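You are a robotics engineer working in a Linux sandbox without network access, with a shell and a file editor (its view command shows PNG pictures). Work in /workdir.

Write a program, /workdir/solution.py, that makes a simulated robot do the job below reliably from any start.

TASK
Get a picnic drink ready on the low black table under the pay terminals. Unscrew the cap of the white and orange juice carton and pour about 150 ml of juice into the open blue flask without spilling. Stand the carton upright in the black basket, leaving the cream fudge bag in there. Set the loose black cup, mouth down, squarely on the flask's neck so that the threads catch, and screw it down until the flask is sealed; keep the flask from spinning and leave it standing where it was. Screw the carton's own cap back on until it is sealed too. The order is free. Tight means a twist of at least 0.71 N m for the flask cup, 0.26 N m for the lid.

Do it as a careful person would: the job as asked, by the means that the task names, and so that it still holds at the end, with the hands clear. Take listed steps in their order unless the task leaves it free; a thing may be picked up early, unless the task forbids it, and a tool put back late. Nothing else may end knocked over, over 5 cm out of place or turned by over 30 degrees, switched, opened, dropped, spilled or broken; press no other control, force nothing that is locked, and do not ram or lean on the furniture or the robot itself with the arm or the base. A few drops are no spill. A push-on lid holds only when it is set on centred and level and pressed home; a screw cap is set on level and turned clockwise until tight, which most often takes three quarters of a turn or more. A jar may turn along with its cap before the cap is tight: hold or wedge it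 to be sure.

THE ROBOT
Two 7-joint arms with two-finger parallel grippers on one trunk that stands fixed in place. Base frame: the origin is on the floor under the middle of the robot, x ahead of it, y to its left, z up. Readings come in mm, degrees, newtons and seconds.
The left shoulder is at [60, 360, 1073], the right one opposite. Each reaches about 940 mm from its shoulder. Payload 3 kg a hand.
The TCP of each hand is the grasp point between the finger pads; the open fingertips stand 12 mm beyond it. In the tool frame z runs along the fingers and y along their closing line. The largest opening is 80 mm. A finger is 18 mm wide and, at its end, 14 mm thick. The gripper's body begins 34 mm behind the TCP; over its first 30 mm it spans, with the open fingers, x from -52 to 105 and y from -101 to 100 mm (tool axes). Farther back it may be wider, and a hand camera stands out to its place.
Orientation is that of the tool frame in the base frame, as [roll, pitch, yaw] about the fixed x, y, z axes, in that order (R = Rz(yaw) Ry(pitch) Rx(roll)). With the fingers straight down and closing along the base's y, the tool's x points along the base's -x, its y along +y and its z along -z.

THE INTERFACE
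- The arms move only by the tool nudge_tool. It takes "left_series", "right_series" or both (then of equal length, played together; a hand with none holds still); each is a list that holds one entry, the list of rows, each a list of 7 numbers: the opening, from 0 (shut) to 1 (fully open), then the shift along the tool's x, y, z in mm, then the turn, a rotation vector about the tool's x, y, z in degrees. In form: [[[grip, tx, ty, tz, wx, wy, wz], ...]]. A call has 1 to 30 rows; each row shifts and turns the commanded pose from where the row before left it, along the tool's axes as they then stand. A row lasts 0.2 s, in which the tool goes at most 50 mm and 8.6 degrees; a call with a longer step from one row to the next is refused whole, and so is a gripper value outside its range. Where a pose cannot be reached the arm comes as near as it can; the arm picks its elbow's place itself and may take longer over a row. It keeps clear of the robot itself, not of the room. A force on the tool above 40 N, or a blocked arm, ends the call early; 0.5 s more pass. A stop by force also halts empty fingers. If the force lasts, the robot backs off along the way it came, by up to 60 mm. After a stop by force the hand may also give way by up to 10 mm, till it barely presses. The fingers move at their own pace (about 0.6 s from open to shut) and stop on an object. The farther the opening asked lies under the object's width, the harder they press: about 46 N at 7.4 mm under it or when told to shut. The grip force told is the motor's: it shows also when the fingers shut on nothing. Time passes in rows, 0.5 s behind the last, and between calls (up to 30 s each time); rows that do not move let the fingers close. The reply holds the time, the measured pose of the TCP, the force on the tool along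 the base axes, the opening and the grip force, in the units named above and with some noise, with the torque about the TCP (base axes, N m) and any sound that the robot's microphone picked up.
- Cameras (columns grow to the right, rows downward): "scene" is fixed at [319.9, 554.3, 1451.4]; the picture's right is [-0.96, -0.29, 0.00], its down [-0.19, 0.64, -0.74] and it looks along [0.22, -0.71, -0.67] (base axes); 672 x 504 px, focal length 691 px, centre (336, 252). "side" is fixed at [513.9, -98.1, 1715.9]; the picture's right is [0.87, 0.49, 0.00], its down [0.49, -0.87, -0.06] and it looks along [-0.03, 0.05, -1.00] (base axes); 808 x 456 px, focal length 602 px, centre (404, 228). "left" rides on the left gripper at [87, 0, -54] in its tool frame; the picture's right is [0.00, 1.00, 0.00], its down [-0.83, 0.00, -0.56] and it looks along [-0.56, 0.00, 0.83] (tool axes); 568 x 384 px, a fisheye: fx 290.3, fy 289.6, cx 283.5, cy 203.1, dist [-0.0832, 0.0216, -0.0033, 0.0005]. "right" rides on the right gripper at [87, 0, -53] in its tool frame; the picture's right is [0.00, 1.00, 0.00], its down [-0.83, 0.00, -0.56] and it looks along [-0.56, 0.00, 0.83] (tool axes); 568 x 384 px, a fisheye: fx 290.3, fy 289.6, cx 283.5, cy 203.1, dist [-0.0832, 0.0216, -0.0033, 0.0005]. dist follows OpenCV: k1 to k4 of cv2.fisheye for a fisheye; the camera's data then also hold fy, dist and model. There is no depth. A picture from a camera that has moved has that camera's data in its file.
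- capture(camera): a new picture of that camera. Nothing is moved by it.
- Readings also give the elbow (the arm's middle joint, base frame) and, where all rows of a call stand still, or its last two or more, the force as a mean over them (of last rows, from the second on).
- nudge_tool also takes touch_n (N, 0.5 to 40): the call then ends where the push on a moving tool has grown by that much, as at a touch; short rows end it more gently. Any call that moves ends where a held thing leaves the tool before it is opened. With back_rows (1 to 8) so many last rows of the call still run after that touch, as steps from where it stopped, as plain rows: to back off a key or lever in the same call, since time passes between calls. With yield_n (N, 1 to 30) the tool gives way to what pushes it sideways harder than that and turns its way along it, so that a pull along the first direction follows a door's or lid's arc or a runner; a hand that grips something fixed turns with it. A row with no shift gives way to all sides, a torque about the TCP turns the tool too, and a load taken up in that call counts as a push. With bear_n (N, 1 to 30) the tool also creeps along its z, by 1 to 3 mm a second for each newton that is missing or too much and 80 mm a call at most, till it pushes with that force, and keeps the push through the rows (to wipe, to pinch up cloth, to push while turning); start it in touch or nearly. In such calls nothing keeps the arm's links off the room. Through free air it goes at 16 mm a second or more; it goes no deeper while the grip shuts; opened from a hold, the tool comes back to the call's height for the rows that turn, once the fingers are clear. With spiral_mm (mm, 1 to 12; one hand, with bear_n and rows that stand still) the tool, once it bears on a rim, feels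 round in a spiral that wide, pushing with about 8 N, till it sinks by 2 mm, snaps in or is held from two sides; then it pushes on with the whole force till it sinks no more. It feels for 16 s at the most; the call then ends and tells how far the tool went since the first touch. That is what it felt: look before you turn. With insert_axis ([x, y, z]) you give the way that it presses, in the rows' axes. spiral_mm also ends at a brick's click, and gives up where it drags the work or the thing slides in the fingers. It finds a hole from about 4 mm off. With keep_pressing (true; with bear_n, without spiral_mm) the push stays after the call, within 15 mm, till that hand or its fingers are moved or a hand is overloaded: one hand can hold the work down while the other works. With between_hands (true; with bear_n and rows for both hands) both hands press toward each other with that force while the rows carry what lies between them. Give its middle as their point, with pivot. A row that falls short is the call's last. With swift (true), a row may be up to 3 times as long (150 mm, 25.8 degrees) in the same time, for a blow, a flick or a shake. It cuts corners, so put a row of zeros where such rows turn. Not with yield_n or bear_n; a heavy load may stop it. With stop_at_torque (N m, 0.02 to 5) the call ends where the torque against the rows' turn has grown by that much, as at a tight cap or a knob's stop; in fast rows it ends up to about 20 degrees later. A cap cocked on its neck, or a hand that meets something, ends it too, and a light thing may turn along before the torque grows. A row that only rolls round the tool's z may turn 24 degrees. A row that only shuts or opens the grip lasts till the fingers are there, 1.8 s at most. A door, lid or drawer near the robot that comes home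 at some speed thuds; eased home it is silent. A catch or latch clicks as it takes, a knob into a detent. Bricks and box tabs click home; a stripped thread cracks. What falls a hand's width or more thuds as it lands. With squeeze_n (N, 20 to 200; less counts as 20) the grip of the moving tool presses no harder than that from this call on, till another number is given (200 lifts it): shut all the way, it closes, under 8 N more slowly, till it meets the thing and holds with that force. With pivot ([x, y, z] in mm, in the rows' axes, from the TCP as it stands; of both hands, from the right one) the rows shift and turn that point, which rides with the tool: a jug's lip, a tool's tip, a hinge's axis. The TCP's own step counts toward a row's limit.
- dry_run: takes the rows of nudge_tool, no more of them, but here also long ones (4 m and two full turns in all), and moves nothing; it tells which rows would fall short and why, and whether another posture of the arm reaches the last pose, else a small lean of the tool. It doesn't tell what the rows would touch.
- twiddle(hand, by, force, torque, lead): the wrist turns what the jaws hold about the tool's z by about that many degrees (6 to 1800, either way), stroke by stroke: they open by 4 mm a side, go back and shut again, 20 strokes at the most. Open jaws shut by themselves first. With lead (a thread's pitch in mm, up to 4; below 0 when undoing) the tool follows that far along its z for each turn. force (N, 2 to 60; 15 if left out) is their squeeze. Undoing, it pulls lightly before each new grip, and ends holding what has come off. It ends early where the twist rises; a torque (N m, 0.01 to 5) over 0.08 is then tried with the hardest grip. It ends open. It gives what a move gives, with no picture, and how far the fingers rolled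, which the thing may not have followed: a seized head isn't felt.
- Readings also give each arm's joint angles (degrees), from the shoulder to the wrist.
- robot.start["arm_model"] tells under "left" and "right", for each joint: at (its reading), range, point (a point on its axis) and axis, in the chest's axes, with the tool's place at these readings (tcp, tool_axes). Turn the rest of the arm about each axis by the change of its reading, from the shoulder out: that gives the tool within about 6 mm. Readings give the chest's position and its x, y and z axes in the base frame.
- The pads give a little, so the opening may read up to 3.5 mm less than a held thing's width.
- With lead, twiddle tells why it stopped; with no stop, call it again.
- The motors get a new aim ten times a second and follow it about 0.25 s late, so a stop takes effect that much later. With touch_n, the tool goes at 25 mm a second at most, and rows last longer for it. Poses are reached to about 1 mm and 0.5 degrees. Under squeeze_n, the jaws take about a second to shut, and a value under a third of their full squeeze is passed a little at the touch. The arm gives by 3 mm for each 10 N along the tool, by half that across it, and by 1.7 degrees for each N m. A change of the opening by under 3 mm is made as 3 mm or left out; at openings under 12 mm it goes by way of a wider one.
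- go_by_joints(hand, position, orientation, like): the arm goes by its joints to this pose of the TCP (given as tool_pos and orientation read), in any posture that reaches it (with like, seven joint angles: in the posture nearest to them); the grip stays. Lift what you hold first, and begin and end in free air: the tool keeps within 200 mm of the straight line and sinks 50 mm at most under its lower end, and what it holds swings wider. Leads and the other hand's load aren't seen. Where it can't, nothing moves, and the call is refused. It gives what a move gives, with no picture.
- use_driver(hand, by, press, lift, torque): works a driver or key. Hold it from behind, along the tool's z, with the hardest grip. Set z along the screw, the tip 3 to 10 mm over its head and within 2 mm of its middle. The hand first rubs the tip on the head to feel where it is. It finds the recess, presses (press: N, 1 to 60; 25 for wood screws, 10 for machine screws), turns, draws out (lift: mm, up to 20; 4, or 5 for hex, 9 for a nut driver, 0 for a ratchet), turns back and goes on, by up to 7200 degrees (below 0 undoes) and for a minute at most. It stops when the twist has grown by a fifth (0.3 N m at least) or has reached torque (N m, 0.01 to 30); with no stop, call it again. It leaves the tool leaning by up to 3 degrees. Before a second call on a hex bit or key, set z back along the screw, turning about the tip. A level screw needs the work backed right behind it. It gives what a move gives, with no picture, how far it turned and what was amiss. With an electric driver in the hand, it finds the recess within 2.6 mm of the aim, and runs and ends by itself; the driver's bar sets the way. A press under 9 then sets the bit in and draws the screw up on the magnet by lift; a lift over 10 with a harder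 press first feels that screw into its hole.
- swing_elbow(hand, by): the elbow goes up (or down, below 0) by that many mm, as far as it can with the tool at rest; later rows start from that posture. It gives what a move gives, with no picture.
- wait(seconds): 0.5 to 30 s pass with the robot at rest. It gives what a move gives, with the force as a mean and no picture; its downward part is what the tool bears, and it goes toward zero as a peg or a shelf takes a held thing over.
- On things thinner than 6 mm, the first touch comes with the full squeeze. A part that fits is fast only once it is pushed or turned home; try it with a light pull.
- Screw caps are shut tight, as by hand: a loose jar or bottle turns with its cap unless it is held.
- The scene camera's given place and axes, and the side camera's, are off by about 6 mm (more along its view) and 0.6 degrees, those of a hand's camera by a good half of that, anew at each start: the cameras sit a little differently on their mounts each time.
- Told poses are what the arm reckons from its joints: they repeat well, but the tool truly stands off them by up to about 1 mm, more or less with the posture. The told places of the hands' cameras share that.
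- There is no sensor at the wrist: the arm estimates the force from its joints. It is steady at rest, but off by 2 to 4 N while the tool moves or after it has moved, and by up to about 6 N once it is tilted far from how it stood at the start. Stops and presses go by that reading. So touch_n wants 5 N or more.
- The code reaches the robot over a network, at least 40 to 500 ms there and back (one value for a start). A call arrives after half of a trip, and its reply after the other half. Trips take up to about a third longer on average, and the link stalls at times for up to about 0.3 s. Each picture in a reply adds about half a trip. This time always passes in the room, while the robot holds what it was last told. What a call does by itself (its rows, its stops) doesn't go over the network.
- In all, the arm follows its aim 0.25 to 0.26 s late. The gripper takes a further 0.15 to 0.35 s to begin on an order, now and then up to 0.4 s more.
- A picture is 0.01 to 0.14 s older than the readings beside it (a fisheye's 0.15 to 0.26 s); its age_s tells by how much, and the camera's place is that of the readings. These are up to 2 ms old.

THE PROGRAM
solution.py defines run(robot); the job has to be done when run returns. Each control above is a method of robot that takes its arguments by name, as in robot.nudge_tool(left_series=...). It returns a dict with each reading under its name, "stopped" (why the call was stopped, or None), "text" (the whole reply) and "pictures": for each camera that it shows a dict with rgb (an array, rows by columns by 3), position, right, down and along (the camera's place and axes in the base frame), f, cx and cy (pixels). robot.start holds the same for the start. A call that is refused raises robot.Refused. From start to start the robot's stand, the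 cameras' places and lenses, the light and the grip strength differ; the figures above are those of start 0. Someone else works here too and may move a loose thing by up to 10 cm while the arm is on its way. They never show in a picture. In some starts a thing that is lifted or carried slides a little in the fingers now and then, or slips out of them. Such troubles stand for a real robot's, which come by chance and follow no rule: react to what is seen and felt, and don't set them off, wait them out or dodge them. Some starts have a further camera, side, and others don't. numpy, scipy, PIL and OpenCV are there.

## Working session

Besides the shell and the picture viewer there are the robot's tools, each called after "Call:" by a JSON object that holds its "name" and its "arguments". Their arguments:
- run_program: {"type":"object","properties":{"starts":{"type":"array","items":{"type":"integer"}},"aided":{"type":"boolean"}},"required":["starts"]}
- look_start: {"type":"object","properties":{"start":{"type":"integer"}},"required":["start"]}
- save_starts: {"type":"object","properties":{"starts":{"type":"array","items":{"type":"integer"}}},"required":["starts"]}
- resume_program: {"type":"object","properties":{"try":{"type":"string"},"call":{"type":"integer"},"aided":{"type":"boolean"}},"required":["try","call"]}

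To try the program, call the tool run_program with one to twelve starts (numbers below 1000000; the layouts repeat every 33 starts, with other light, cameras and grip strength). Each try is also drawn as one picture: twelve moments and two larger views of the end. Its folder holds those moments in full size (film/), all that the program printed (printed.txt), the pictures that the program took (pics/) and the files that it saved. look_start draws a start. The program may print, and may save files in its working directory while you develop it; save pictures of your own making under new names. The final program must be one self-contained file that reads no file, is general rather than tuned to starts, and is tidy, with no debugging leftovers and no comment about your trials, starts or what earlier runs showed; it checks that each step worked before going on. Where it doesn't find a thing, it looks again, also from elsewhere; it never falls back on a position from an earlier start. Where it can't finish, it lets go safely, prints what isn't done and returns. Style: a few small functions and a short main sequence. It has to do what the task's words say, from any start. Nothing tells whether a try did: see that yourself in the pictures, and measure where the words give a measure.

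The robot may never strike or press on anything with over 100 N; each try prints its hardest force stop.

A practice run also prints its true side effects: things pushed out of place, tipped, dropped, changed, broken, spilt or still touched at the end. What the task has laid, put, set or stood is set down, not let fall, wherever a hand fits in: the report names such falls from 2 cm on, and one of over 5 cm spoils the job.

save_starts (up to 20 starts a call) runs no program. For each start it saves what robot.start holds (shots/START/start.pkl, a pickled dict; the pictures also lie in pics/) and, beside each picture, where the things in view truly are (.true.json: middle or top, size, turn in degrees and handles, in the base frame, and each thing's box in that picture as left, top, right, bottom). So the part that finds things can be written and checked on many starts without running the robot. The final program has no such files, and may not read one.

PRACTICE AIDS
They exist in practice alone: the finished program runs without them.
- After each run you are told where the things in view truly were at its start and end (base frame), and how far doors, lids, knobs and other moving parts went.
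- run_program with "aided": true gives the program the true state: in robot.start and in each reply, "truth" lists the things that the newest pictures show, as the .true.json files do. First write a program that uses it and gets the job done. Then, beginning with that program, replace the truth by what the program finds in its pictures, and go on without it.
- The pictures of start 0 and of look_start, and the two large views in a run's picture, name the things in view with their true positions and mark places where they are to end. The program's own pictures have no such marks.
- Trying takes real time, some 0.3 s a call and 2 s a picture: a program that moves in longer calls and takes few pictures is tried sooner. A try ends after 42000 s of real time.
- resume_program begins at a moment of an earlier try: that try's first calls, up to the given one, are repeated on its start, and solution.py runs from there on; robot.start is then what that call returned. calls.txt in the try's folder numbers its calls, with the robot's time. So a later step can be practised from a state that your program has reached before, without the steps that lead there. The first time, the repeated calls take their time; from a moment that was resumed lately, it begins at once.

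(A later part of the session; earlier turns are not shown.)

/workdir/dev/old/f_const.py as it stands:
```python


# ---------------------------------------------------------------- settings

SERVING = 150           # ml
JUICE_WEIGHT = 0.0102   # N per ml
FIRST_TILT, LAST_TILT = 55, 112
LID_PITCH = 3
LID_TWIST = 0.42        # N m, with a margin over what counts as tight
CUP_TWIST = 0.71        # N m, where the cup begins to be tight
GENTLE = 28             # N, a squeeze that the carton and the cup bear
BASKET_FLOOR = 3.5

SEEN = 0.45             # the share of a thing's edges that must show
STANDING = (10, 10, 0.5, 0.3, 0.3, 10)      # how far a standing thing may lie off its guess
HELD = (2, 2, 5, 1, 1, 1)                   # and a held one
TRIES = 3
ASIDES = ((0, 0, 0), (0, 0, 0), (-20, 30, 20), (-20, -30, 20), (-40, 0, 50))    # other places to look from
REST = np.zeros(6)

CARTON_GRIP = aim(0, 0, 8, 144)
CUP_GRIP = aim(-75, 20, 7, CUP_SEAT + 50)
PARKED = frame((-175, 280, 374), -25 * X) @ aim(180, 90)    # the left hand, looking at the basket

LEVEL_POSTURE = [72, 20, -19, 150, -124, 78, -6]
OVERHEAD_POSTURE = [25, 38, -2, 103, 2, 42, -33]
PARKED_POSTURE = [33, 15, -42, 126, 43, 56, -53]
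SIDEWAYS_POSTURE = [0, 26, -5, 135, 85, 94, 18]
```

```bash
cd /workdir; cat dev/f_const.py dev/f_job.py
```

```text
# ---------------------------------------------------------------- settings

SERVING = 150           # ml
NEARLY, ROUGHLY = 8, 20     # ml off the serving that need no more pouring, and that still pass
JUICE_WEIGHT = 0.0102   # N per ml
FIRST_TILT, LAST_TILT = 55, 112
LID_PITCH = 3
LID_TWIST = 0.42        # N m, with a margin over what counts as tight
CUP_TWIST = 0.71        # N m, where the cup begins to be tight
GENTLE = 28             # N, a squeeze that the carton and the cup bear
BASKET_FLOOR = 3.5

SEEN, PLAIN = 0.45, 0.62    # the share of a thing's edges that must show, and that leaves no doubt
STANDING = (10, 10, 0.5, 0.3, 0.3, 10)      # how far a standing thing may lie off its guess
HELD = (2, 2, 5, 1, 1, 1)                   # a held one
JOLTED = (5, 5, 5, 3, 3, 3)                 # and one that has shifted in the fingers
TRIES = 3
ASIDES = ((0, 0, 0), (0, 0, 0), (-20, 30, 20), (-20, -30, 20), (-40, 0, 50))    # other places to look from
REST = np.zeros(6)

CARTON_GRIP = aim(0, 0, 8, 144)
CUP_GRIP = aim(-75, 20, 7, CUP_SEAT + 50)
PARKED = frame((-175, 280, 374), -25 * X) @ aim(180, 90)    # the left hand, looking at the basket

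LEVEL_POSTURE = [72, 20, -19, 150, -124, 78, -6]
OVERHEAD_POSTURE = [25, 38, -2, 103, 2, 42, -33]
PARKED_POSTURE = [33, 15, -42, 126, 43, 56, -53]
SIDEWAYS_POSTURE = [0, 26, -5, 135, 85, 94, 18]


# ---------------------------------------------------------------- shared moves

class Job:
    """The two arms and the things on the table."""

    def __init__(self, robot):
        readings = dict(robot.start)
        self.left, self.right = Arm(robot, 'left', readings), Arm(robot, 'right', readings)
        self.carton = Thing('carton', carton_shape, 233, 66, CARTON_BODY, (-30, 30), (10, 10, 3, 0.4, 0.4, 10))
        self.lid = Thing('lid', lid_shape, 11, 26, LID_BODY)
        self.flask = Thing('flask', flask_shape, 253, 73)
        self.cup = Thing('cup', cup_shape, 66, 72, CUP_BODY)
        self.basket = Thing('basket', basket_shape, 83, turns=(-18, -9, 9, 18))


def home_in(arm, thing, shape, far, near):
    """Look at a thing from afar and from near by until both looks agree: the last view."""
    for aside in ASIDES:
        outlook = thing.station(frame(aside) @ far)
        arm.move(outlook)
        if thing.spot(arm.mask(arm.look()), shape) > 15:
            continue
        arm.move(thing.station(near))
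        view = arm.mask(arm.look())
        if thing.spot(view, shape, limit=15) < 6:
            return view
        arm.move(outlook)
    raise Trouble(f'the {thing.name} is not to be seen')


def put_back(arm):
    """Set down what a hand still holds where it belongs, let go and draw back."""
    if arm.load:
        home = arm.load.pose @ inv(arm.grasp)
        shift = (arm.pose - home)[:3, 3]
        if norm(shift) > 10:
            arm.move(frame(shift) @ home, frame(max(shift[2], 20) * Z) @ home)
        any(arm.lower(home) < 6 for _ in range(TRIES))
    arm.release()
    arm.back_off(60)


def persist(job, arm, action):
    """Carry out an action; once more if the thing that it takes is missed, slides far or slips out."""
    for _ in range(TRIES):
        try:
            return action(job)
        except Slipped as slip:
            print(f'Once more: {slip}.')
            put_back(arm)
    raise Trouble('it keeps slipping in the fingers')


# ---------------------------------------------------------------- the carton

def survey(job):
    """Find the things from above. The flask's foot tells the table's height."""
    for aside in ASIDES[1:]:
        job.left.move(frame(aside) @ frame((420, 280, 1000)) @ aim(180, 90))
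        job.right.move(frame(aside) @ frame((400, -220, 1000)) @ aim(180, 90))
        views = [job.left.look(), job.right.look()]
        found = {job.flask: locate(views, flask_shape, around(frame((600, 0, 600)), (150, 300, 150), 150),
                                   (75, 75, 75), 37, (10, 10, 10, 0.3, 0.3, 1))}
        table = frame((600, 0, found[job.flask][1][2, 3]))
        for thing, guesses, extent, step in (
                (job.carton, around(table, (160, 320, 0), 160, range(0, 180, 30)), (80, 80, 0), 13),
                (job.cup, around(table, (200, 400, 0), 100), (50, 50, 0), 5),
                (job.basket, around(table, (0, 0, 0), 1, range(0, 180, 9)), (250, 350, 0), 11)):
            found[thing] = locate(views, thing.shape, guesses, extent, step, STANDING)
        missing = [thing.name for thing, (support, _) in found.items() if support < SEEN]
        if not missing:
            for thing, (_, T) in found.items():
                thing.stand(T)
            return job.right.jump(frame((470, -80, 900)) @ aim(0, 2), LEVEL_POSTURE)
    raise Trouble('not to be seen: ' + ', '.join(missing))


def grasp_carton(job):
    """The right hand holds the carton from the side, coming down steeply to keep its arm free."""
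    right, carton = job.right, job.carton
    home_in(right, carton, carton_shape, aim(0, 0, 85, 292), aim(0, 0, 58, 207))
    right.reach(carton.station(aim(0, 0, 30, 175)), carton.station(CARTON_GRIP))
    right.hold(carton, GENTLE)
    right.look()
    carton.stand(right.pose @ right.grasp)
    for thing in (job.flask, job.cup, job.basket):
        thing.pose[2, 3] = carton.pose[2, 3]


def sight_top(job, shape):
    """Bring the left hand over the top of the held carton."""
    far, near = aim(120, 90, up=322), aim(120, 90, up=280)
    job.left.jump(job.carton.station(far), OVERHEAD_POSTURE)
    home_in(job.left, job.carton, shape, far, near)


def unscrew_lid(job):
    left, lid = job.left, job.lid
    left.grip(38)
    sight_top(job, capped_shape)
    lid.pose = job.carton.station(frame(LID_SEAT * Z))
    left.reach(lid.station(aim(120, 90, up=12)))
    left.hold(lid)
    for _ in range(TRIES):
        if 'come off' in left.call('twiddle', hand='left', by=-450, force=30, lead=-LID_PITCH):
            return left.lift(100)
    raise Trouble('the lid does not come off')


def open_carton(job):
    persist(job, job.right, grasp_carton)
    persist(job, job.left, unscrew_lid)
    job.left.jump(job.basket.station(PARKED), PARKED_POSTURE)


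def lift_carton(job):
    if not job.right.load:
        grasp_carton(job)
    job.right.lift(155)
    job.right.back_off(60)


def tilted(job, tilt, short=9, back=0):
    """The tool pose that has the spout just over the flask's mouth, so far short of its middle."""
    over = np.interp(tilt, (0, 30, 50, 55, 65, 90, 120), (135, 105, 62, 56, 54, 40.5, 30))
    aside = short + np.interp(tilt, (0, 65, 88, 102), (136, 0, 0, -3))
    return job.right.bring(job.flask.station(aim(-10, 0, back, job.flask.height + over, aside, tilt)))


def aim_spout(job, waiting):
    """The left hand finds the flask, which the carton hides from the right; tipped, it lets the mouth be seen."""
    left, right, flask = job.left, job.right, job.flask
    right.move(waiting)
    for aside in ASIDES[1:]:
        left.move(job.basket.station(frame(aside + 90 * X) @ PARKED))
        if flask.spot(right.mask(left.look()), flask_shape) == np.inf:
            continue
        way = [tilted(job, tilt, 24, 70) for tilt in range(0, FIRST_TILT, 10)]
        right.move(*way)
        if flask.spot(right.mask(right.look()), mouth_shape, limit=20) < np.inf:
            return right.reach(tilted(job, FIRST_TILT))
        right.move(*way[::-1], waiting)
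    raise Trouble("the flask's mouth is not to be seen")


def meter_out(job, gauge, goal):
    """Tip the carton in steps, weighing between them, and tip it back as the gauge reaches the goal."""
    right, lag = job.right, 0
    while gauge.poured(right.time + 3.5 * lag + 1.5) < goal and len(gauge.weights) < 20:
        before, steeper = right.time, gauge.safe_tilt(right.time, goal)
        slack = len(gauge.weights) > 4 and steeper > gauge.tilt + 0.5
        if slack or not gauge.weights and right.slide() > 3:
            tilt = steeper if slack else gauge.tilt
            right.move(*(tilted(job, t) for t in [*np.arange(gauge.tilt + 3, tilt - 1, 3), tilt]))
            gauge.tip(right.time - 0.55, right.tilt)
        else:
            right.call('wait', seconds=0.5)
            lag = (right.time - before - 1) / (1 if gauge.weights else 2.5)     # of one trip over the network
            gauge.weigh(right.time - 0.25, right['mean force'][2])
    ends = right.time + lag + 0.35 + 0.2 * np.arange(20)
    rests = np.argmin([abs(gauge.poured(end) - goal) for end in ends])
    right.move(*[right.pose] * rests, *(tilted(job, t, 6) for t in np.linspace(gauge.tilt, 0, 25)[1:]))
    gauge.tip(ends[rests], FIRST_TILT)


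def peering(job, back, up):
    """The pose that has the left hand's camera over the flask's mouth and its fingers beside the neck."""
    return job.flask.station(aim(-90, 68, back, job.flask.height + up)) @ frame(-job.left.eye)


def read_level(job):
    """Look down into the flask, and then again from closer by: the millilitres in it, if they show."""
    left, flask = job.left, job.flask
    for up in (110, 55):
        left.move(peering(job, 0, up))
        support, surface = locate([left.picture()], juice_shape, around(flask.station(frame(55 * Z)), 32 * Z, 8),
                                  (9, 9, 4), 3, (5, 5, 20, 0.1, 0.1, 0.1))
        if support < PLAIN:
            return None
        flask.pose[:2, 3] = surface[:2, 3]
    return np.pi * BORE ** 2 * (surface[2, 3] - flask.pose[2, 3] - BOTTOM) / 1000


def check_level(job):
    """Hold the carton aside and let the left hand look how many millilitres are in the flask."""
    left, right = job.left, job.right
    clear = tilted(job, 0, 14, 125)
    right.move(clear, tilted(job, 0, -230, 125))
    left.jump(peering(job, 110, 130), SIDEWAYS_POSTURE)
    for aside in ASIDES[1:]:
        left.move(frame(aside) @ peering(job, 110, 130))
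        job.flask.spot(left.mask(left.picture()), flask_shape)
        level = read_level(job)
        left.move(peering(job, 110, 130))
        if level is not None:
            break
    left.jump(job.basket.station(PARKED), PARKED_POSTURE)
    right.move(clear, tilted(job, 0, 14, 60))
    right.look()
    if level is None:
        raise Trouble('no juice shows in the flask')
    return level


def pour(job):
    """Pour a little too little, look, and top up."""
    right = job.right
    persist(job, right, lift_carton)
    waiting, gauge = right.pose, Gauge(right.time)
    for goal in (SERVING - ROUGHLY, SERVING, SERVING):
        aim_spout(job, waiting)
        meter_out(job, gauge, goal)
        gauge.see(check_level(job))
        poured = gauge.poured(right.time)
        if poured > SERVING - NEARLY:
            break
    if abs(poured - SERVING) > ROUGHLY:
        raise Trouble(f'{poured:.0f} ml are in the flask')
    print(f'Poured about {poured:.0f} ml.')


def free_place(basket, view):
    """A pose in the basket that is clear of the fudge bag, the one bright thing in there."""
    points = grid(np.arange(-100, 101, 4), np.arange(-32, 33, 4), np.arange(40, 81, 5))
    px = view.project(carry(basket.pose, points))
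    light = view.sample('light', px)
    bright = (light > np.percentile(light, 25) + 85) & (view.sample('clear', px) > 0.5)
    if bright.sum() > 100:
        bag = np.median(points[bright, 0])
        place = carry(basket.pose, np.clip(bag - np.copysign(90, bag), -55, 55) * X)
        return frame(place - basket.pose[:3, 3]) @ basket.station(np.eye(4))


def stand_carton(job):
    left, right, carton = job.left, job.right, job.carton
    for aside in ASIDES[1:]:
        view = home_in(left, job.basket, basket_shape, PARKED, frame(aside) @ frame((40, -60, -50)) @ PARKED)
        place = free_place(job.basket, right.mask(view))
        left.move(job.basket.station(PARKED))
        if place is None:
            continue
        waiting, standing = right.pose, place @ aim(4, 0, up=carton.height + BASKET_FLOOR)
        right.reach(right.bring(frame(140 * Z) @ standing), pace=30)
        right.look()
        if right.lower(right.bring(standing)) < 6:
            return right.release()
        right.move(right.bring(frame(140 * Z) @ standing), waiting)
    raise Trouble('there is no free place in the basket')


def seat_lid(job):
    """Set the lid on the spout; if it rests on the rim, feel round until it sinks."""
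    left = job.left
    sight_top(job, spout_shape)
    for gap in (8, 3):
        left.move(left.bring(job.carton.station(aim(120, 90, up=job.carton.height + job.lid.height + gap))))
        left.look()
    left.play([REST] * 8, bear_n=6)
    if (left.pose @ left.grasp)[2, 3] - job.carton.pose[2, 3] > LID_SEAT + 6.5:
        left.play([REST] * 5, bear_n=8, spiral_mm=3)


def lid_is_down(job):
    view = job.right.look()
    shut = job.right.pose @ job.right.grasp @ frame(LID_SEAT * Z)
    support, T = locate([view], lid_shape, [shut], (3, 3, 6), 1.5, (1, 1, 3, 0.3, 0.3, 1))
    return support > SEEN and T[2, 3] < shut[2, 3] + 1.5


def close_carton(job):
    left, right, carton = job.left, job.right, job.carton
    right.reach(carton.station(CARTON_GRIP))
    right.hold(carton, GENTLE)
    for _ in range(TRIES):
        seat_lid(job)
        left.load = None
        tight = any('torque' in left.call('twiddle', hand='left', by=540, force=20, torque=LID_TWIST, lead=LID_PITCH)
                    for _ in range(2))
        left.grip(42)
        left.back_off(90)
        if tight and lid_is_down(job):
            right.release()
            right.move(frame(15 * Z) @ right.pose @ frame(-60 * Z), pace=20)
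            return left.jump(job.basket.station(PARKED), PARKED_POSTURE)
        persist(job, left, unscrew_lid)
    raise Trouble('the lid does not go tight')


# ---------------------------------------------------------------- the flask

def grasp_cup(job):
    right, cup = job.right, job.cup
    home_in(right, cup, cup_shape, aim(-30, 22, 83, 178), aim(-30, 22, 56, 77))
    right.reach(cup.station(aim(-30, 22, 7, 47)))
    right.hold(cup, GENTLE)
    right.lift(190)


def sink_cup(job):
    """Sink the cup over the neck; where it meets the rim, try again a little to each side."""
    right, flask = job.right, job.flask

    def over_seat(up, back=0, left=0):
        return right.bring(flask.station(aim(-30, 22, back, CUP_SEAT + job.cup.height + up, left)))

    grasp_cup(job)
    for _ in range(TRIES):
        home_in(right, flask, flask_shape, aim(-30, 22, 145, 250), aim(-30, 22, 120, 234))
        for up, back in ((70, 95), (63, 0)):
            right.move(over_seat(up, back), pace=25)
            right.look()
        for offset in ((0, 0), (-2.5, 0), (-5, 0), (2.5, 0), (0, -2.5), (0, 2.5), (5, 0)):
            right.reach(over_seat(60, *offset))
            rest = right.lower(over_seat(0, *offset))
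            if rest < 15:
                right.release()
                return right.back_off(70)
            right.move(over_seat(60, *offset), pace=10)
            right.look()
            if rest < 45:       # it was wedged on the neck, and may have drawn the flask along
                break
        right.move(over_seat(70, 110), pace=20)
    raise Trouble('the cup does not go over the neck')


def set_cup(job):
    persist(job, job.right, sink_cup)


def screw_row(angle, sink):
    """The row that turns the left hand clockwise about the cup's axis and lets it sink."""
    return unframe(inv(CUP_GRIP) @ frame(-sink * Z, -angle * Z) @ CUP_GRIP)


def turn_cup(job):
    """Screw the cup down stroke by stroke, creeping once it resists, until it is home: the angle turned."""
    left, right = job.left, job.right
    idle, turned, resisted = [], 0, 0

    def twist():
        return (left['moment'][2] - right['moment'][2]) / 2

    def swept():
        return heading(start[:3, 2]) - heading(left.pose[:3, 2])

    while turned < 720:
        start = job.flask.station(frame(-min(turned / 90, 4) * Z) @ CUP_GRIP)
        left.reach(start)
        left.hold(job.cup)
        idle.append(twist())
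        if not resisted:
            left.play([screw_row(3.6, 0.4)] * 3 + [screw_row(3.6, 0.04)] * 9, stop_at_torque=0.55)
        for _ in range(int((43 - swept()) / 2)):
            left.play([screw_row(2, 0.02)])
            resisted += 2 * (twist() - np.mean(idle) > CUP_TWIST)
            if resisted > 32 or twist() - np.mean(idle) > 2 * CUP_TWIST:
                return turned + swept()
        turned += swept()
        left.release()
    raise Trouble('the threads do not catch')


def seal_flask(job):
    left, right, flask = job.left, job.right, job.flask
    home_in(right, flask, cupped_shape, aim(-5, 0, 100, 184), aim(-5, 0, 75, 99))
    right.reach(flask.station(aim(-5, 0, 7, 99)), pace=10)
    right.hold(flask)
    far = aim(-90, 20, 170, 334)
    left.grip(80)
    left.jump(flask.station(far), SIDEWAYS_POSTURE)
    home_in(left, flask, cupped_shape, far, CUP_GRIP @ frame(-60 * Z))
    job.cup.pose = flask.station(frame(CUP_SEAT * Z))
    if turn_cup(job) < 200:
        raise Trouble('the cup jams on its thread')
    left.release()
    left.back_off(90)
    right.release()
    right.move(right.pose @ frame(-75 * Z), right.pose @ frame((100, 0, -105)), pace=20)


# ---------------------------------------------------------------- the job

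STEPS = ((survey, 'find the things'),
         (open_carton, "unscrew the carton's lid"),
         (pour, 'pour the juice'),
         (stand_carton, 'stand the carton in the basket'),
         (close_carton, 'screw the lid back on'),
         (set_cup, 'set the cup on the flask'),
         (seal_flask, 'screw the cup down'))


def let_go(job, robot):
    for arm in (job.right, job.left):
        try:
            if arm.load is job.lid:
                seat_lid(job)
                arm.release()
            put_back(arm)
        except (Trouble, robot.Refused) as why:
            print(f'The {arm.side} hand is not clear: {why}')


def run(robot):
    job = Job(robot)
    for done, (step, _) in enumerate(STEPS):
        try:
            step(job)
        except (Trouble, robot.Refused) as why:
            let_go(job, robot)
            print(f'Stopped: {why}. Not done:', '; '.join(name for _, name in STEPS[done:]))
            return
    print('Done: the juice is in the flask, the carton is in the basket, and both are sealed.')
```

```bash
cd /workdir; cat dev/f_bot.py; cat dev/x_log.py; cat dev/build.sh; cat dev/pq.py
```

```text
# ---------------------------------------------------------------- things

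class Thing:
    """Something upright: how it looks, how big it is and where it last stood."""

    def __init__(self, name, shape, height, width=None, body=None, turns=(), spread=STANDING):
        self.name, self.shape, self.height, self.width = name, shape, height, width
        self.body, self.turns, self.spread, self.pose = body, turns, spread, None

    def stand(self, T):
        """Take on a pose, set upright under the top. A round thing has no turn."""
        turn = heading(T[:3, 0]) if self.turns else 0
        self.pose = frame(carry(T, self.height * Z) - self.height * Z, turn * Z)

    def station(self, T):
        """A pose given from the thing's foot, square with the side that faces the robot."""
        return frame(self.pose[:3, 3], ((heading(self.pose[:3, 0]) + 45) % 90 - 45) * Z) @ T

    def spot(self, view, shape, limit=200):
        """Find the thing where it was, or where someone has moved it: how far it is off, if within the limit."""
        near = locate([view], shape, [self.pose], (12, 12, 0), 3, self.spread)
        wide = locate([view], shape, around(self.pose, (80, 80, 0), 80, (0, *self.turns)), (40, 40, 0), 4, self.spread)
        support, T = likelier(near, wide)
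        off = norm(carry(T, self.height * Z) - carry(self.pose, self.height * Z))
        if support < SEEN or off > limit:
            return np.inf
        self.stand(T)
        return off


class Gauge:
    """How much juice has run out, judged from the weight that the hand loses and the level in the flask.

    Weights compare only while the arm rests, so a model fills the gaps: the juice runs over the
    lip as over a weir. Many fillings of the carton are followed side by side."""

    def __init__(self, time):
        self.filling = self.left = np.arange(100.0, 900)
        self.misfit = np.zeros_like(self.filling)
        self.time, self.tilt, self.weights = time, FIRST_TILT, []

    @staticmethod
    def flow(juice, tilt):
        """The millilitres a second that leave a carton with so much juice in it."""
        heads, angle = np.arange(40), np.radians(tilt)
        depths = 26 + (heads[:, None] + np.linspace(16, 227, 50) * np.cos(angle)) / np.sin(angle)
        return 0.9 * np.interp(juice, 14.2 * depths.clip(0, 66).mean(1), heads) ** 1.5

    def left_at(self, time):
        left = self.left
        for _ in range(12):
            left = left - self.flow(left, self.tilt) * (time - self.time) / 12
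        return left

    def tip(self, time, tilt):
        self.left, self.time, self.tilt, self.weights = self.left_at(time), time, tilt, []

    def weigh(self, time, force):
        left = self.left_at(time)
        if self.weights:
            miss = (force - self.weights[-1]) / JUICE_WEIGHT - (self.left - left)
            self.misfit += 5 * np.log1p(miss ** 2 / (25 * (time - self.time)))
        self.left, self.time, self.weights = left, time, [*self.weights, force]

    def see(self, poured):
        self.misfit += (self.filling - self.left - poured) ** 2 / 4

    def poured(self, time):
        return np.average(self.filling - self.left_at(time), weights=np.exp(self.misfit.min() - self.misfit))

    def safe_tilt(self, time, goal):
        """The steepest tilt at which the fullest likely carton pours gently, and more so near the goal."""
        fullest = self.left_at(time)[self.misfit < self.misfit.min() + 2].max()
        gentle = np.clip((goal - self.poured(time)) / 3, 4, 16)
        return next((t for t in np.arange(self.tilt, LAST_TILT, 0.2) if self.flow(fullest, t) > gentle), LAST_TILT)


# ---------------------------------------------------------------- arms

class Trouble(Exception):
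    """A step cannot be finished."""


class Slipped(Trouble):
    """A thing is not between the fingers where it should be."""


class Arm:
    """An arm with its camera and what it holds. Both arms share the newest readings."""

    def __init__(self, robot, side, readings):
        self.robot, self.side, self.readings = robot, side, readings
        self.opening, self.load, self.grasp = 80, None, None
        support, mend = calibrate(readings['pictures'][side], self.pose, self['grip_width'])
        self.mend = mend if support > SEEN else np.eye(4)
        self.eye = (inv(self.pose) @ View(readings['pictures'][side], self.mend).pose)[:3, 3]

    def __getitem__(self, name):
        return np.array(self.readings[f'{self.side}_{name}'])

    @property
    def pose(self):
        return frame(self['tool_pos'], Rotation.from_euler('xyz', self['orientation'], degrees=True).as_rotvec(True))

    @property
    def time(self):
        return self.readings['time_s']

    @property
    def tilt(self):
        """How far the hand leans from having its camera on top."""
        return np.degrees(np.arccos(np.clip(self.pose[2, 0], -1, 1)))

    @property
    def top(self):
        """The top of the held thing, in the tool's frame."""
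        return carry(self.grasp, self.load.height * Z)

    def call(self, control, **arguments):
        """Work a control and keep its readings: why it was stopped, if it was."""
        reply = getattr(self.robot, control)(**arguments)
        self.readings.update(reply)
        stop = reply.get('stopped') or ''
        if self.load and ('left the tool' in stop or self['grip_width'] < self.load.width - 8):
            name, self.load = self.load.name, None
            raise Slipped(f'the {name} slipped out of the fingers')
        return stop

    def play(self, rows, **options):
        """Play rows of shifts and turns. Only the options may end them early."""
        rows = [[float(value) for value in (self.opening / 80, *row)] for row in rows]
        for first in range(0, len(rows), 30):
            stop = self.call('nudge_tool', **{f'{self.side}_series': [rows[first:first + 30]]}, **options)
            if stop and not options:
                raise Trouble(f'the {self.side} hand was {stop}')
            if stop:
                return

    def rows(self, poses, pace=35):
        """Rows that lead through these poses in straight lines."""
        way = [self.pose]
        for goal in poses:
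            start, step = way[-1], unframe(inv(way[-1]) @ goal)
            count = int(max(norm(step[:3]) / pace, norm(step[3:]) / 7)) + 1
            way += [start @ frame(*np.split(step * k / count, 2)) for k in range(1, count + 1)]
        return [unframe(inv(a) @ b) for a, b in zip(way, way[1:])]

    def move(self, *poses, pace=35):
        self.play(self.rows(poses, pace) + [REST])

    def reach(self, *poses, pace=15):
        """Move, and make sure that the last pose is reached."""
        for way in (poses, poses[-1:]):
            self.move(*way, pace=pace)
            miss = unframe(inv(self.pose) @ poses[-1])
            if norm(miss[:3]) < 2.5 and norm(miss[3:]) < 2.5:
                return
        raise Trouble(f'the {self.side} hand cannot reach its place')

    def jump(self, T, posture):
        angles = Rotation.from_matrix(T[:3, :3]).as_euler('xyz', degrees=True)
        stop = self.call('go_by_joints', hand=self.side, position=T[:3, 3].tolist(), orientation=angles.tolist(),
                         like=posture)
        if stop:
            raise Trouble(f'the {self.side} arm was {stop}')

    def back_off(self, length):
        self.move(self.pose @ frame(-length * Z), pace=20)

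    def grip(self, opening, **options):
        self.opening = opening
        self.play([REST], **options)

    def hold(self, thing, squeeze=200):
        self.grip(0, squeeze_n=squeeze)
        if abs(self['grip_width'] - thing.width) > 5:
            raise Slipped(f'the fingers did not close on the {thing.name}')
        self.load, self.grasp = thing, inv(self.pose) @ thing.pose
        self.grasp[1, 3] -= self.top[1]

    def release(self):
        if self.load:
            self.load.stand(self.pose @ self.grasp)
        self.load = None
        self.grip(80)

    def lift(self, height):
        self.move(frame(height * Z) @ self.pose, pace=20)
        if self.slide() > 12:
            raise Slipped(f'the {self.load.name} slid in the fingers')

    def bring(self, T):
        """The tool pose, turned like T, that has the held thing's top at T."""
        return T @ frame(-self.top)

    def lower(self, T):
        """Sink to this pose and a little further, until a touch: how high over it the hand rests."""
        self.play(self.rows([frame(-7 * Z) @ T], pace=1.8), touch_n=6)
        return self.pose[2, 3] - T[2, 3]

    def picture(self):
        self.call('capture', camera=self.side)
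        return View(self.readings['pictures'][self.side], self.mend)

    def follow(self, view):
        """Find the held thing again, searching further round the less it shows where it was."""
        held, shape = self.pose @ self.grasp, self.load.shape
        slides = [held @ frame(up * Z) for up in range(-90, 21, 10)]
        support, T = near = fit([view], shape, held, HELD)
        for enough, extent, spread in ((PLAIN, (2, 2, 4), HELD), (SEEN, (6, 6, 4), JOLTED)):
            if support < enough:
                support, T = likelier(near, locate([view], shape, slides, extent, 2, spread))
        if support >= SEEN:
            self.grasp = frame(carry(inv(self.pose) @ T, self.load.height * Z) - self.top) @ self.grasp
        elif near[0] < SEEN / 2:
            raise Slipped(f'the {self.load.name} does not show between the fingers')

    def look(self):
        """A new picture, which also tells whether the held thing has slid."""
        view = self.picture()
        if self.load:
            self.follow(view)
        return view

    def slide(self):
        """Look how far the held thing has slid since the last picture."""
        before = self.top
        self.look()
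        return norm(self.top - before)

    def mask(self, view):
        """Leave the held thing out of a picture."""
        if self.load:
            view.hide(carry(self.pose @ self.grasp, self.load.body))
        return view
# ---- development logging
import time as _time, pickle as _pickle, traceback as _tb, json as _json, sys as _sys
_log = open('log.txt', 'w'); _t0 = _time.time(); _state = dict(n=0, truth={}, pic=0, shots=[], job=None)
def _p(*a):
    print(*[np.round(x, 1).tolist() if isinstance(x, np.ndarray) else round(float(x), 2) if isinstance(x, (float, np.floating)) else x for x in a], file=_log, flush=True)
_call = Arm.call
def _logged_call(self, control, **k):
    _state['n'] += 1
    short = {a: (len(b[0]) if 'series' in a else np.round(b).tolist() if isinstance(b, list) else b) for a, b in k.items()}
    try:
        return _call(self, control, **k)
    except Exception as e:
        _p('   EXC', type(e).__name__, str(e)[:400]); raise
    finally:
        r = self.readings
        _p('#%d' % _state['n'], 't=%.1f' % r['time_s'], 'w=%.0f' % (_time.time() - _t0), self.side[0], control, short, '->', self['tool_pos'], 'tilt', self.tilt, 'gw', self['grip_width'], 'gf', self['grip_force'], 'F', self['contact_force'], 'Mz', float(r['left_moment'][2]), float(r['right_moment'][2]), 'STOP ' + r['stopped'] if r.get('stopped') else '')
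        if control != 'capture' and 'heard' in r.get('text', ''): _p('   HEARD', r['text'].split('heard')[1][:60].replace('\n', ' | '))
        if control in ('twiddle',) or 'spiral_mm' in k or r.get('stopped'): _p('   TEXT', r['text'].split('time_s')[0][:500].replace('\n', ' | '), '...', r['text'][-300:].replace('\n', ' | '))
        if control == 'capture':
            pic = r['pictures'][self.side]; _state['shots'].append(dict(n=_state['n'], side=self.side, pic={a: b for a, b in pic.items() if a != 'rgb'}, mend=self.mend, pose=self.pose, truth=r.get('truth')))
            cv2.imwrite('c%03d_%s.png' % (_state['n'], self.side), pic['rgb'][..., ::-1]); _pickle.dump(_state['shots'], open('shots.pkl', 'wb'))
            _p('      T', '; '.join('%s %s yaw %s tilt %s z %s' % (t['name'], t.get('centre', t.get('top')), t.get('yaw'), t.get('tilt'), t.get('foot_top_z')) for t in r.get('truth') or [] if 'key' not in t['name'] and 'terminal' not in t['name']))
        if _time.time() - _t0 > 4 * 3600: raise SystemExit('wall clock')
Arm.call = _logged_call
_locate = locate
def locate(views, shape, guesses, extent, step, spread):
    s, T = _locate(views, shape, guesses, extent, step, spread)
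    _p('   locate', getattr(shape, '__name__', ''), len(guesses), 'support', s, 'foot', T[:3, 3], 'yaw', heading(T[:3, 0]), 'z', (T[:3, 2] * 100), 'moved', norm(T[:3, 3] - guesses[len(guesses) // 2][:3, 3]))
    return s, T
_fit = fit
def fit(views, shape, guess, spread):
    s, T = _fit(views, shape, guess, spread)
    if _sys._getframe(1).f_code.co_name == 'look': _p('   track', getattr(shape, '__name__', ''), 'support', s, 'foot', T[:3, 3], 'moved', (T - guess)[:3, 3], 'z', (T[:3, 2] * 100))
    return s, T
_weigh = Gauge.weigh
def _logged_weigh(self, time, force):
    _weigh(self, time, force); w = np.exp(self.misfit.min() - self.misfit)
    _p('   WEIGH', time, self.tilt, force / JUICE_WEIGHT, 'poured', self.poured(time), 'V0', np.average(self.filling, weights=w), 'q', np.average(self.flow(self.left, self.tilt), weights=w))
Gauge.weigh = _logged_weigh
_tip = Gauge.tip
def _logged_tip(self, time, tilt):
    _tip(self, time, tilt); _p('   TIP' if tilt != FIRST_TILT else '   BACK', time, tilt)
Gauge.tip = _logged_tip
_meter = meter_out
def meter_out(job, gauge, goal):
    _meter(job, gauge, goal); v = gauge.poured(job.right.time); _p('   POURED', v); print('gauge %.0f' % v, end='; ')
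_level = read_level
def read_level(job):
    v = _level(job); _p('   LEVEL', v, job.flask.pose[:3, 3]); print('level', v and round(v), end='; '); return v
_turn = turn_cup
def turn_cup(job):
    v = _turn(job); _p('   TURNED', v); print('turned %.0f' % v); return v
def _wrap(step):
    def f(job):
        _p('== STEP', step.__name__)
        try: step(job)
        except Exception: _p(_tb.format_exc()); raise
    return f
STEPS = tuple((_wrap(s), n) for s, n in STEPS)
#!/bin/bash
cd /workdir/dev; python3 - "$@" <<'P'
import sys
v=open('f_vis.py').read(); mark='\n\n# ---------------------------------------------------------------- shapes'
a,b=v.split(mark); s=a+open('f_const.py').read()+mark+b+open('f_bot.py').read()+open('f_job.py').read()
open('final.py','w').write(s)
open('../solution.py','w').write(s+''.join('\n\n'+open(f).read() for f in sys.argv[1:]))
P
import sys,cv2,glob,os,numpy as np
run=sys.argv[1]; rows=[]
for s in sys.argv[2:]:
    d=f'/workdir/runs/{run}_start{s}'
    L=[l.split() for l in open(d+'/calls.txt') if l[0].isdigit()]
    last=max(int(l[0]) for l in L if l[3]=='wait')
    c=[f for f in sorted(glob.glob(d+'/pics/*_right.png')) if int(os.path.basename(f)[:3])<=last+1][-6:]
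    ims=[]
    for f in c:
        im=cv2.imread(f)[0:210,250:560]; im=np.clip(im*1.4,0,255).astype(np.uint8); cv2.putText(im,f'{s}:{os.path.basename(f)[:3]}/{last}',(5,200),0,.6,(255,0,0),2); ims.append(im)
    rows.append(np.hstack(ims))
cv2.imwrite(f'pour{run}.png',np.vstack(rows))
ims=[]
for s in sys.argv[2:]:
    im=cv2.imread(f'/workdir/runs/{run}_start{s}/film.png')[600:,660:1260].copy(); cv2.putText(im,s,(5,390),0,.9,(0,255,255),2); ims.append(im)
cv2.imwrite(f'end{run}.png',np.vstack([np.hstack(ims[i:i+3]) for i in range(0,12,3)]))
```

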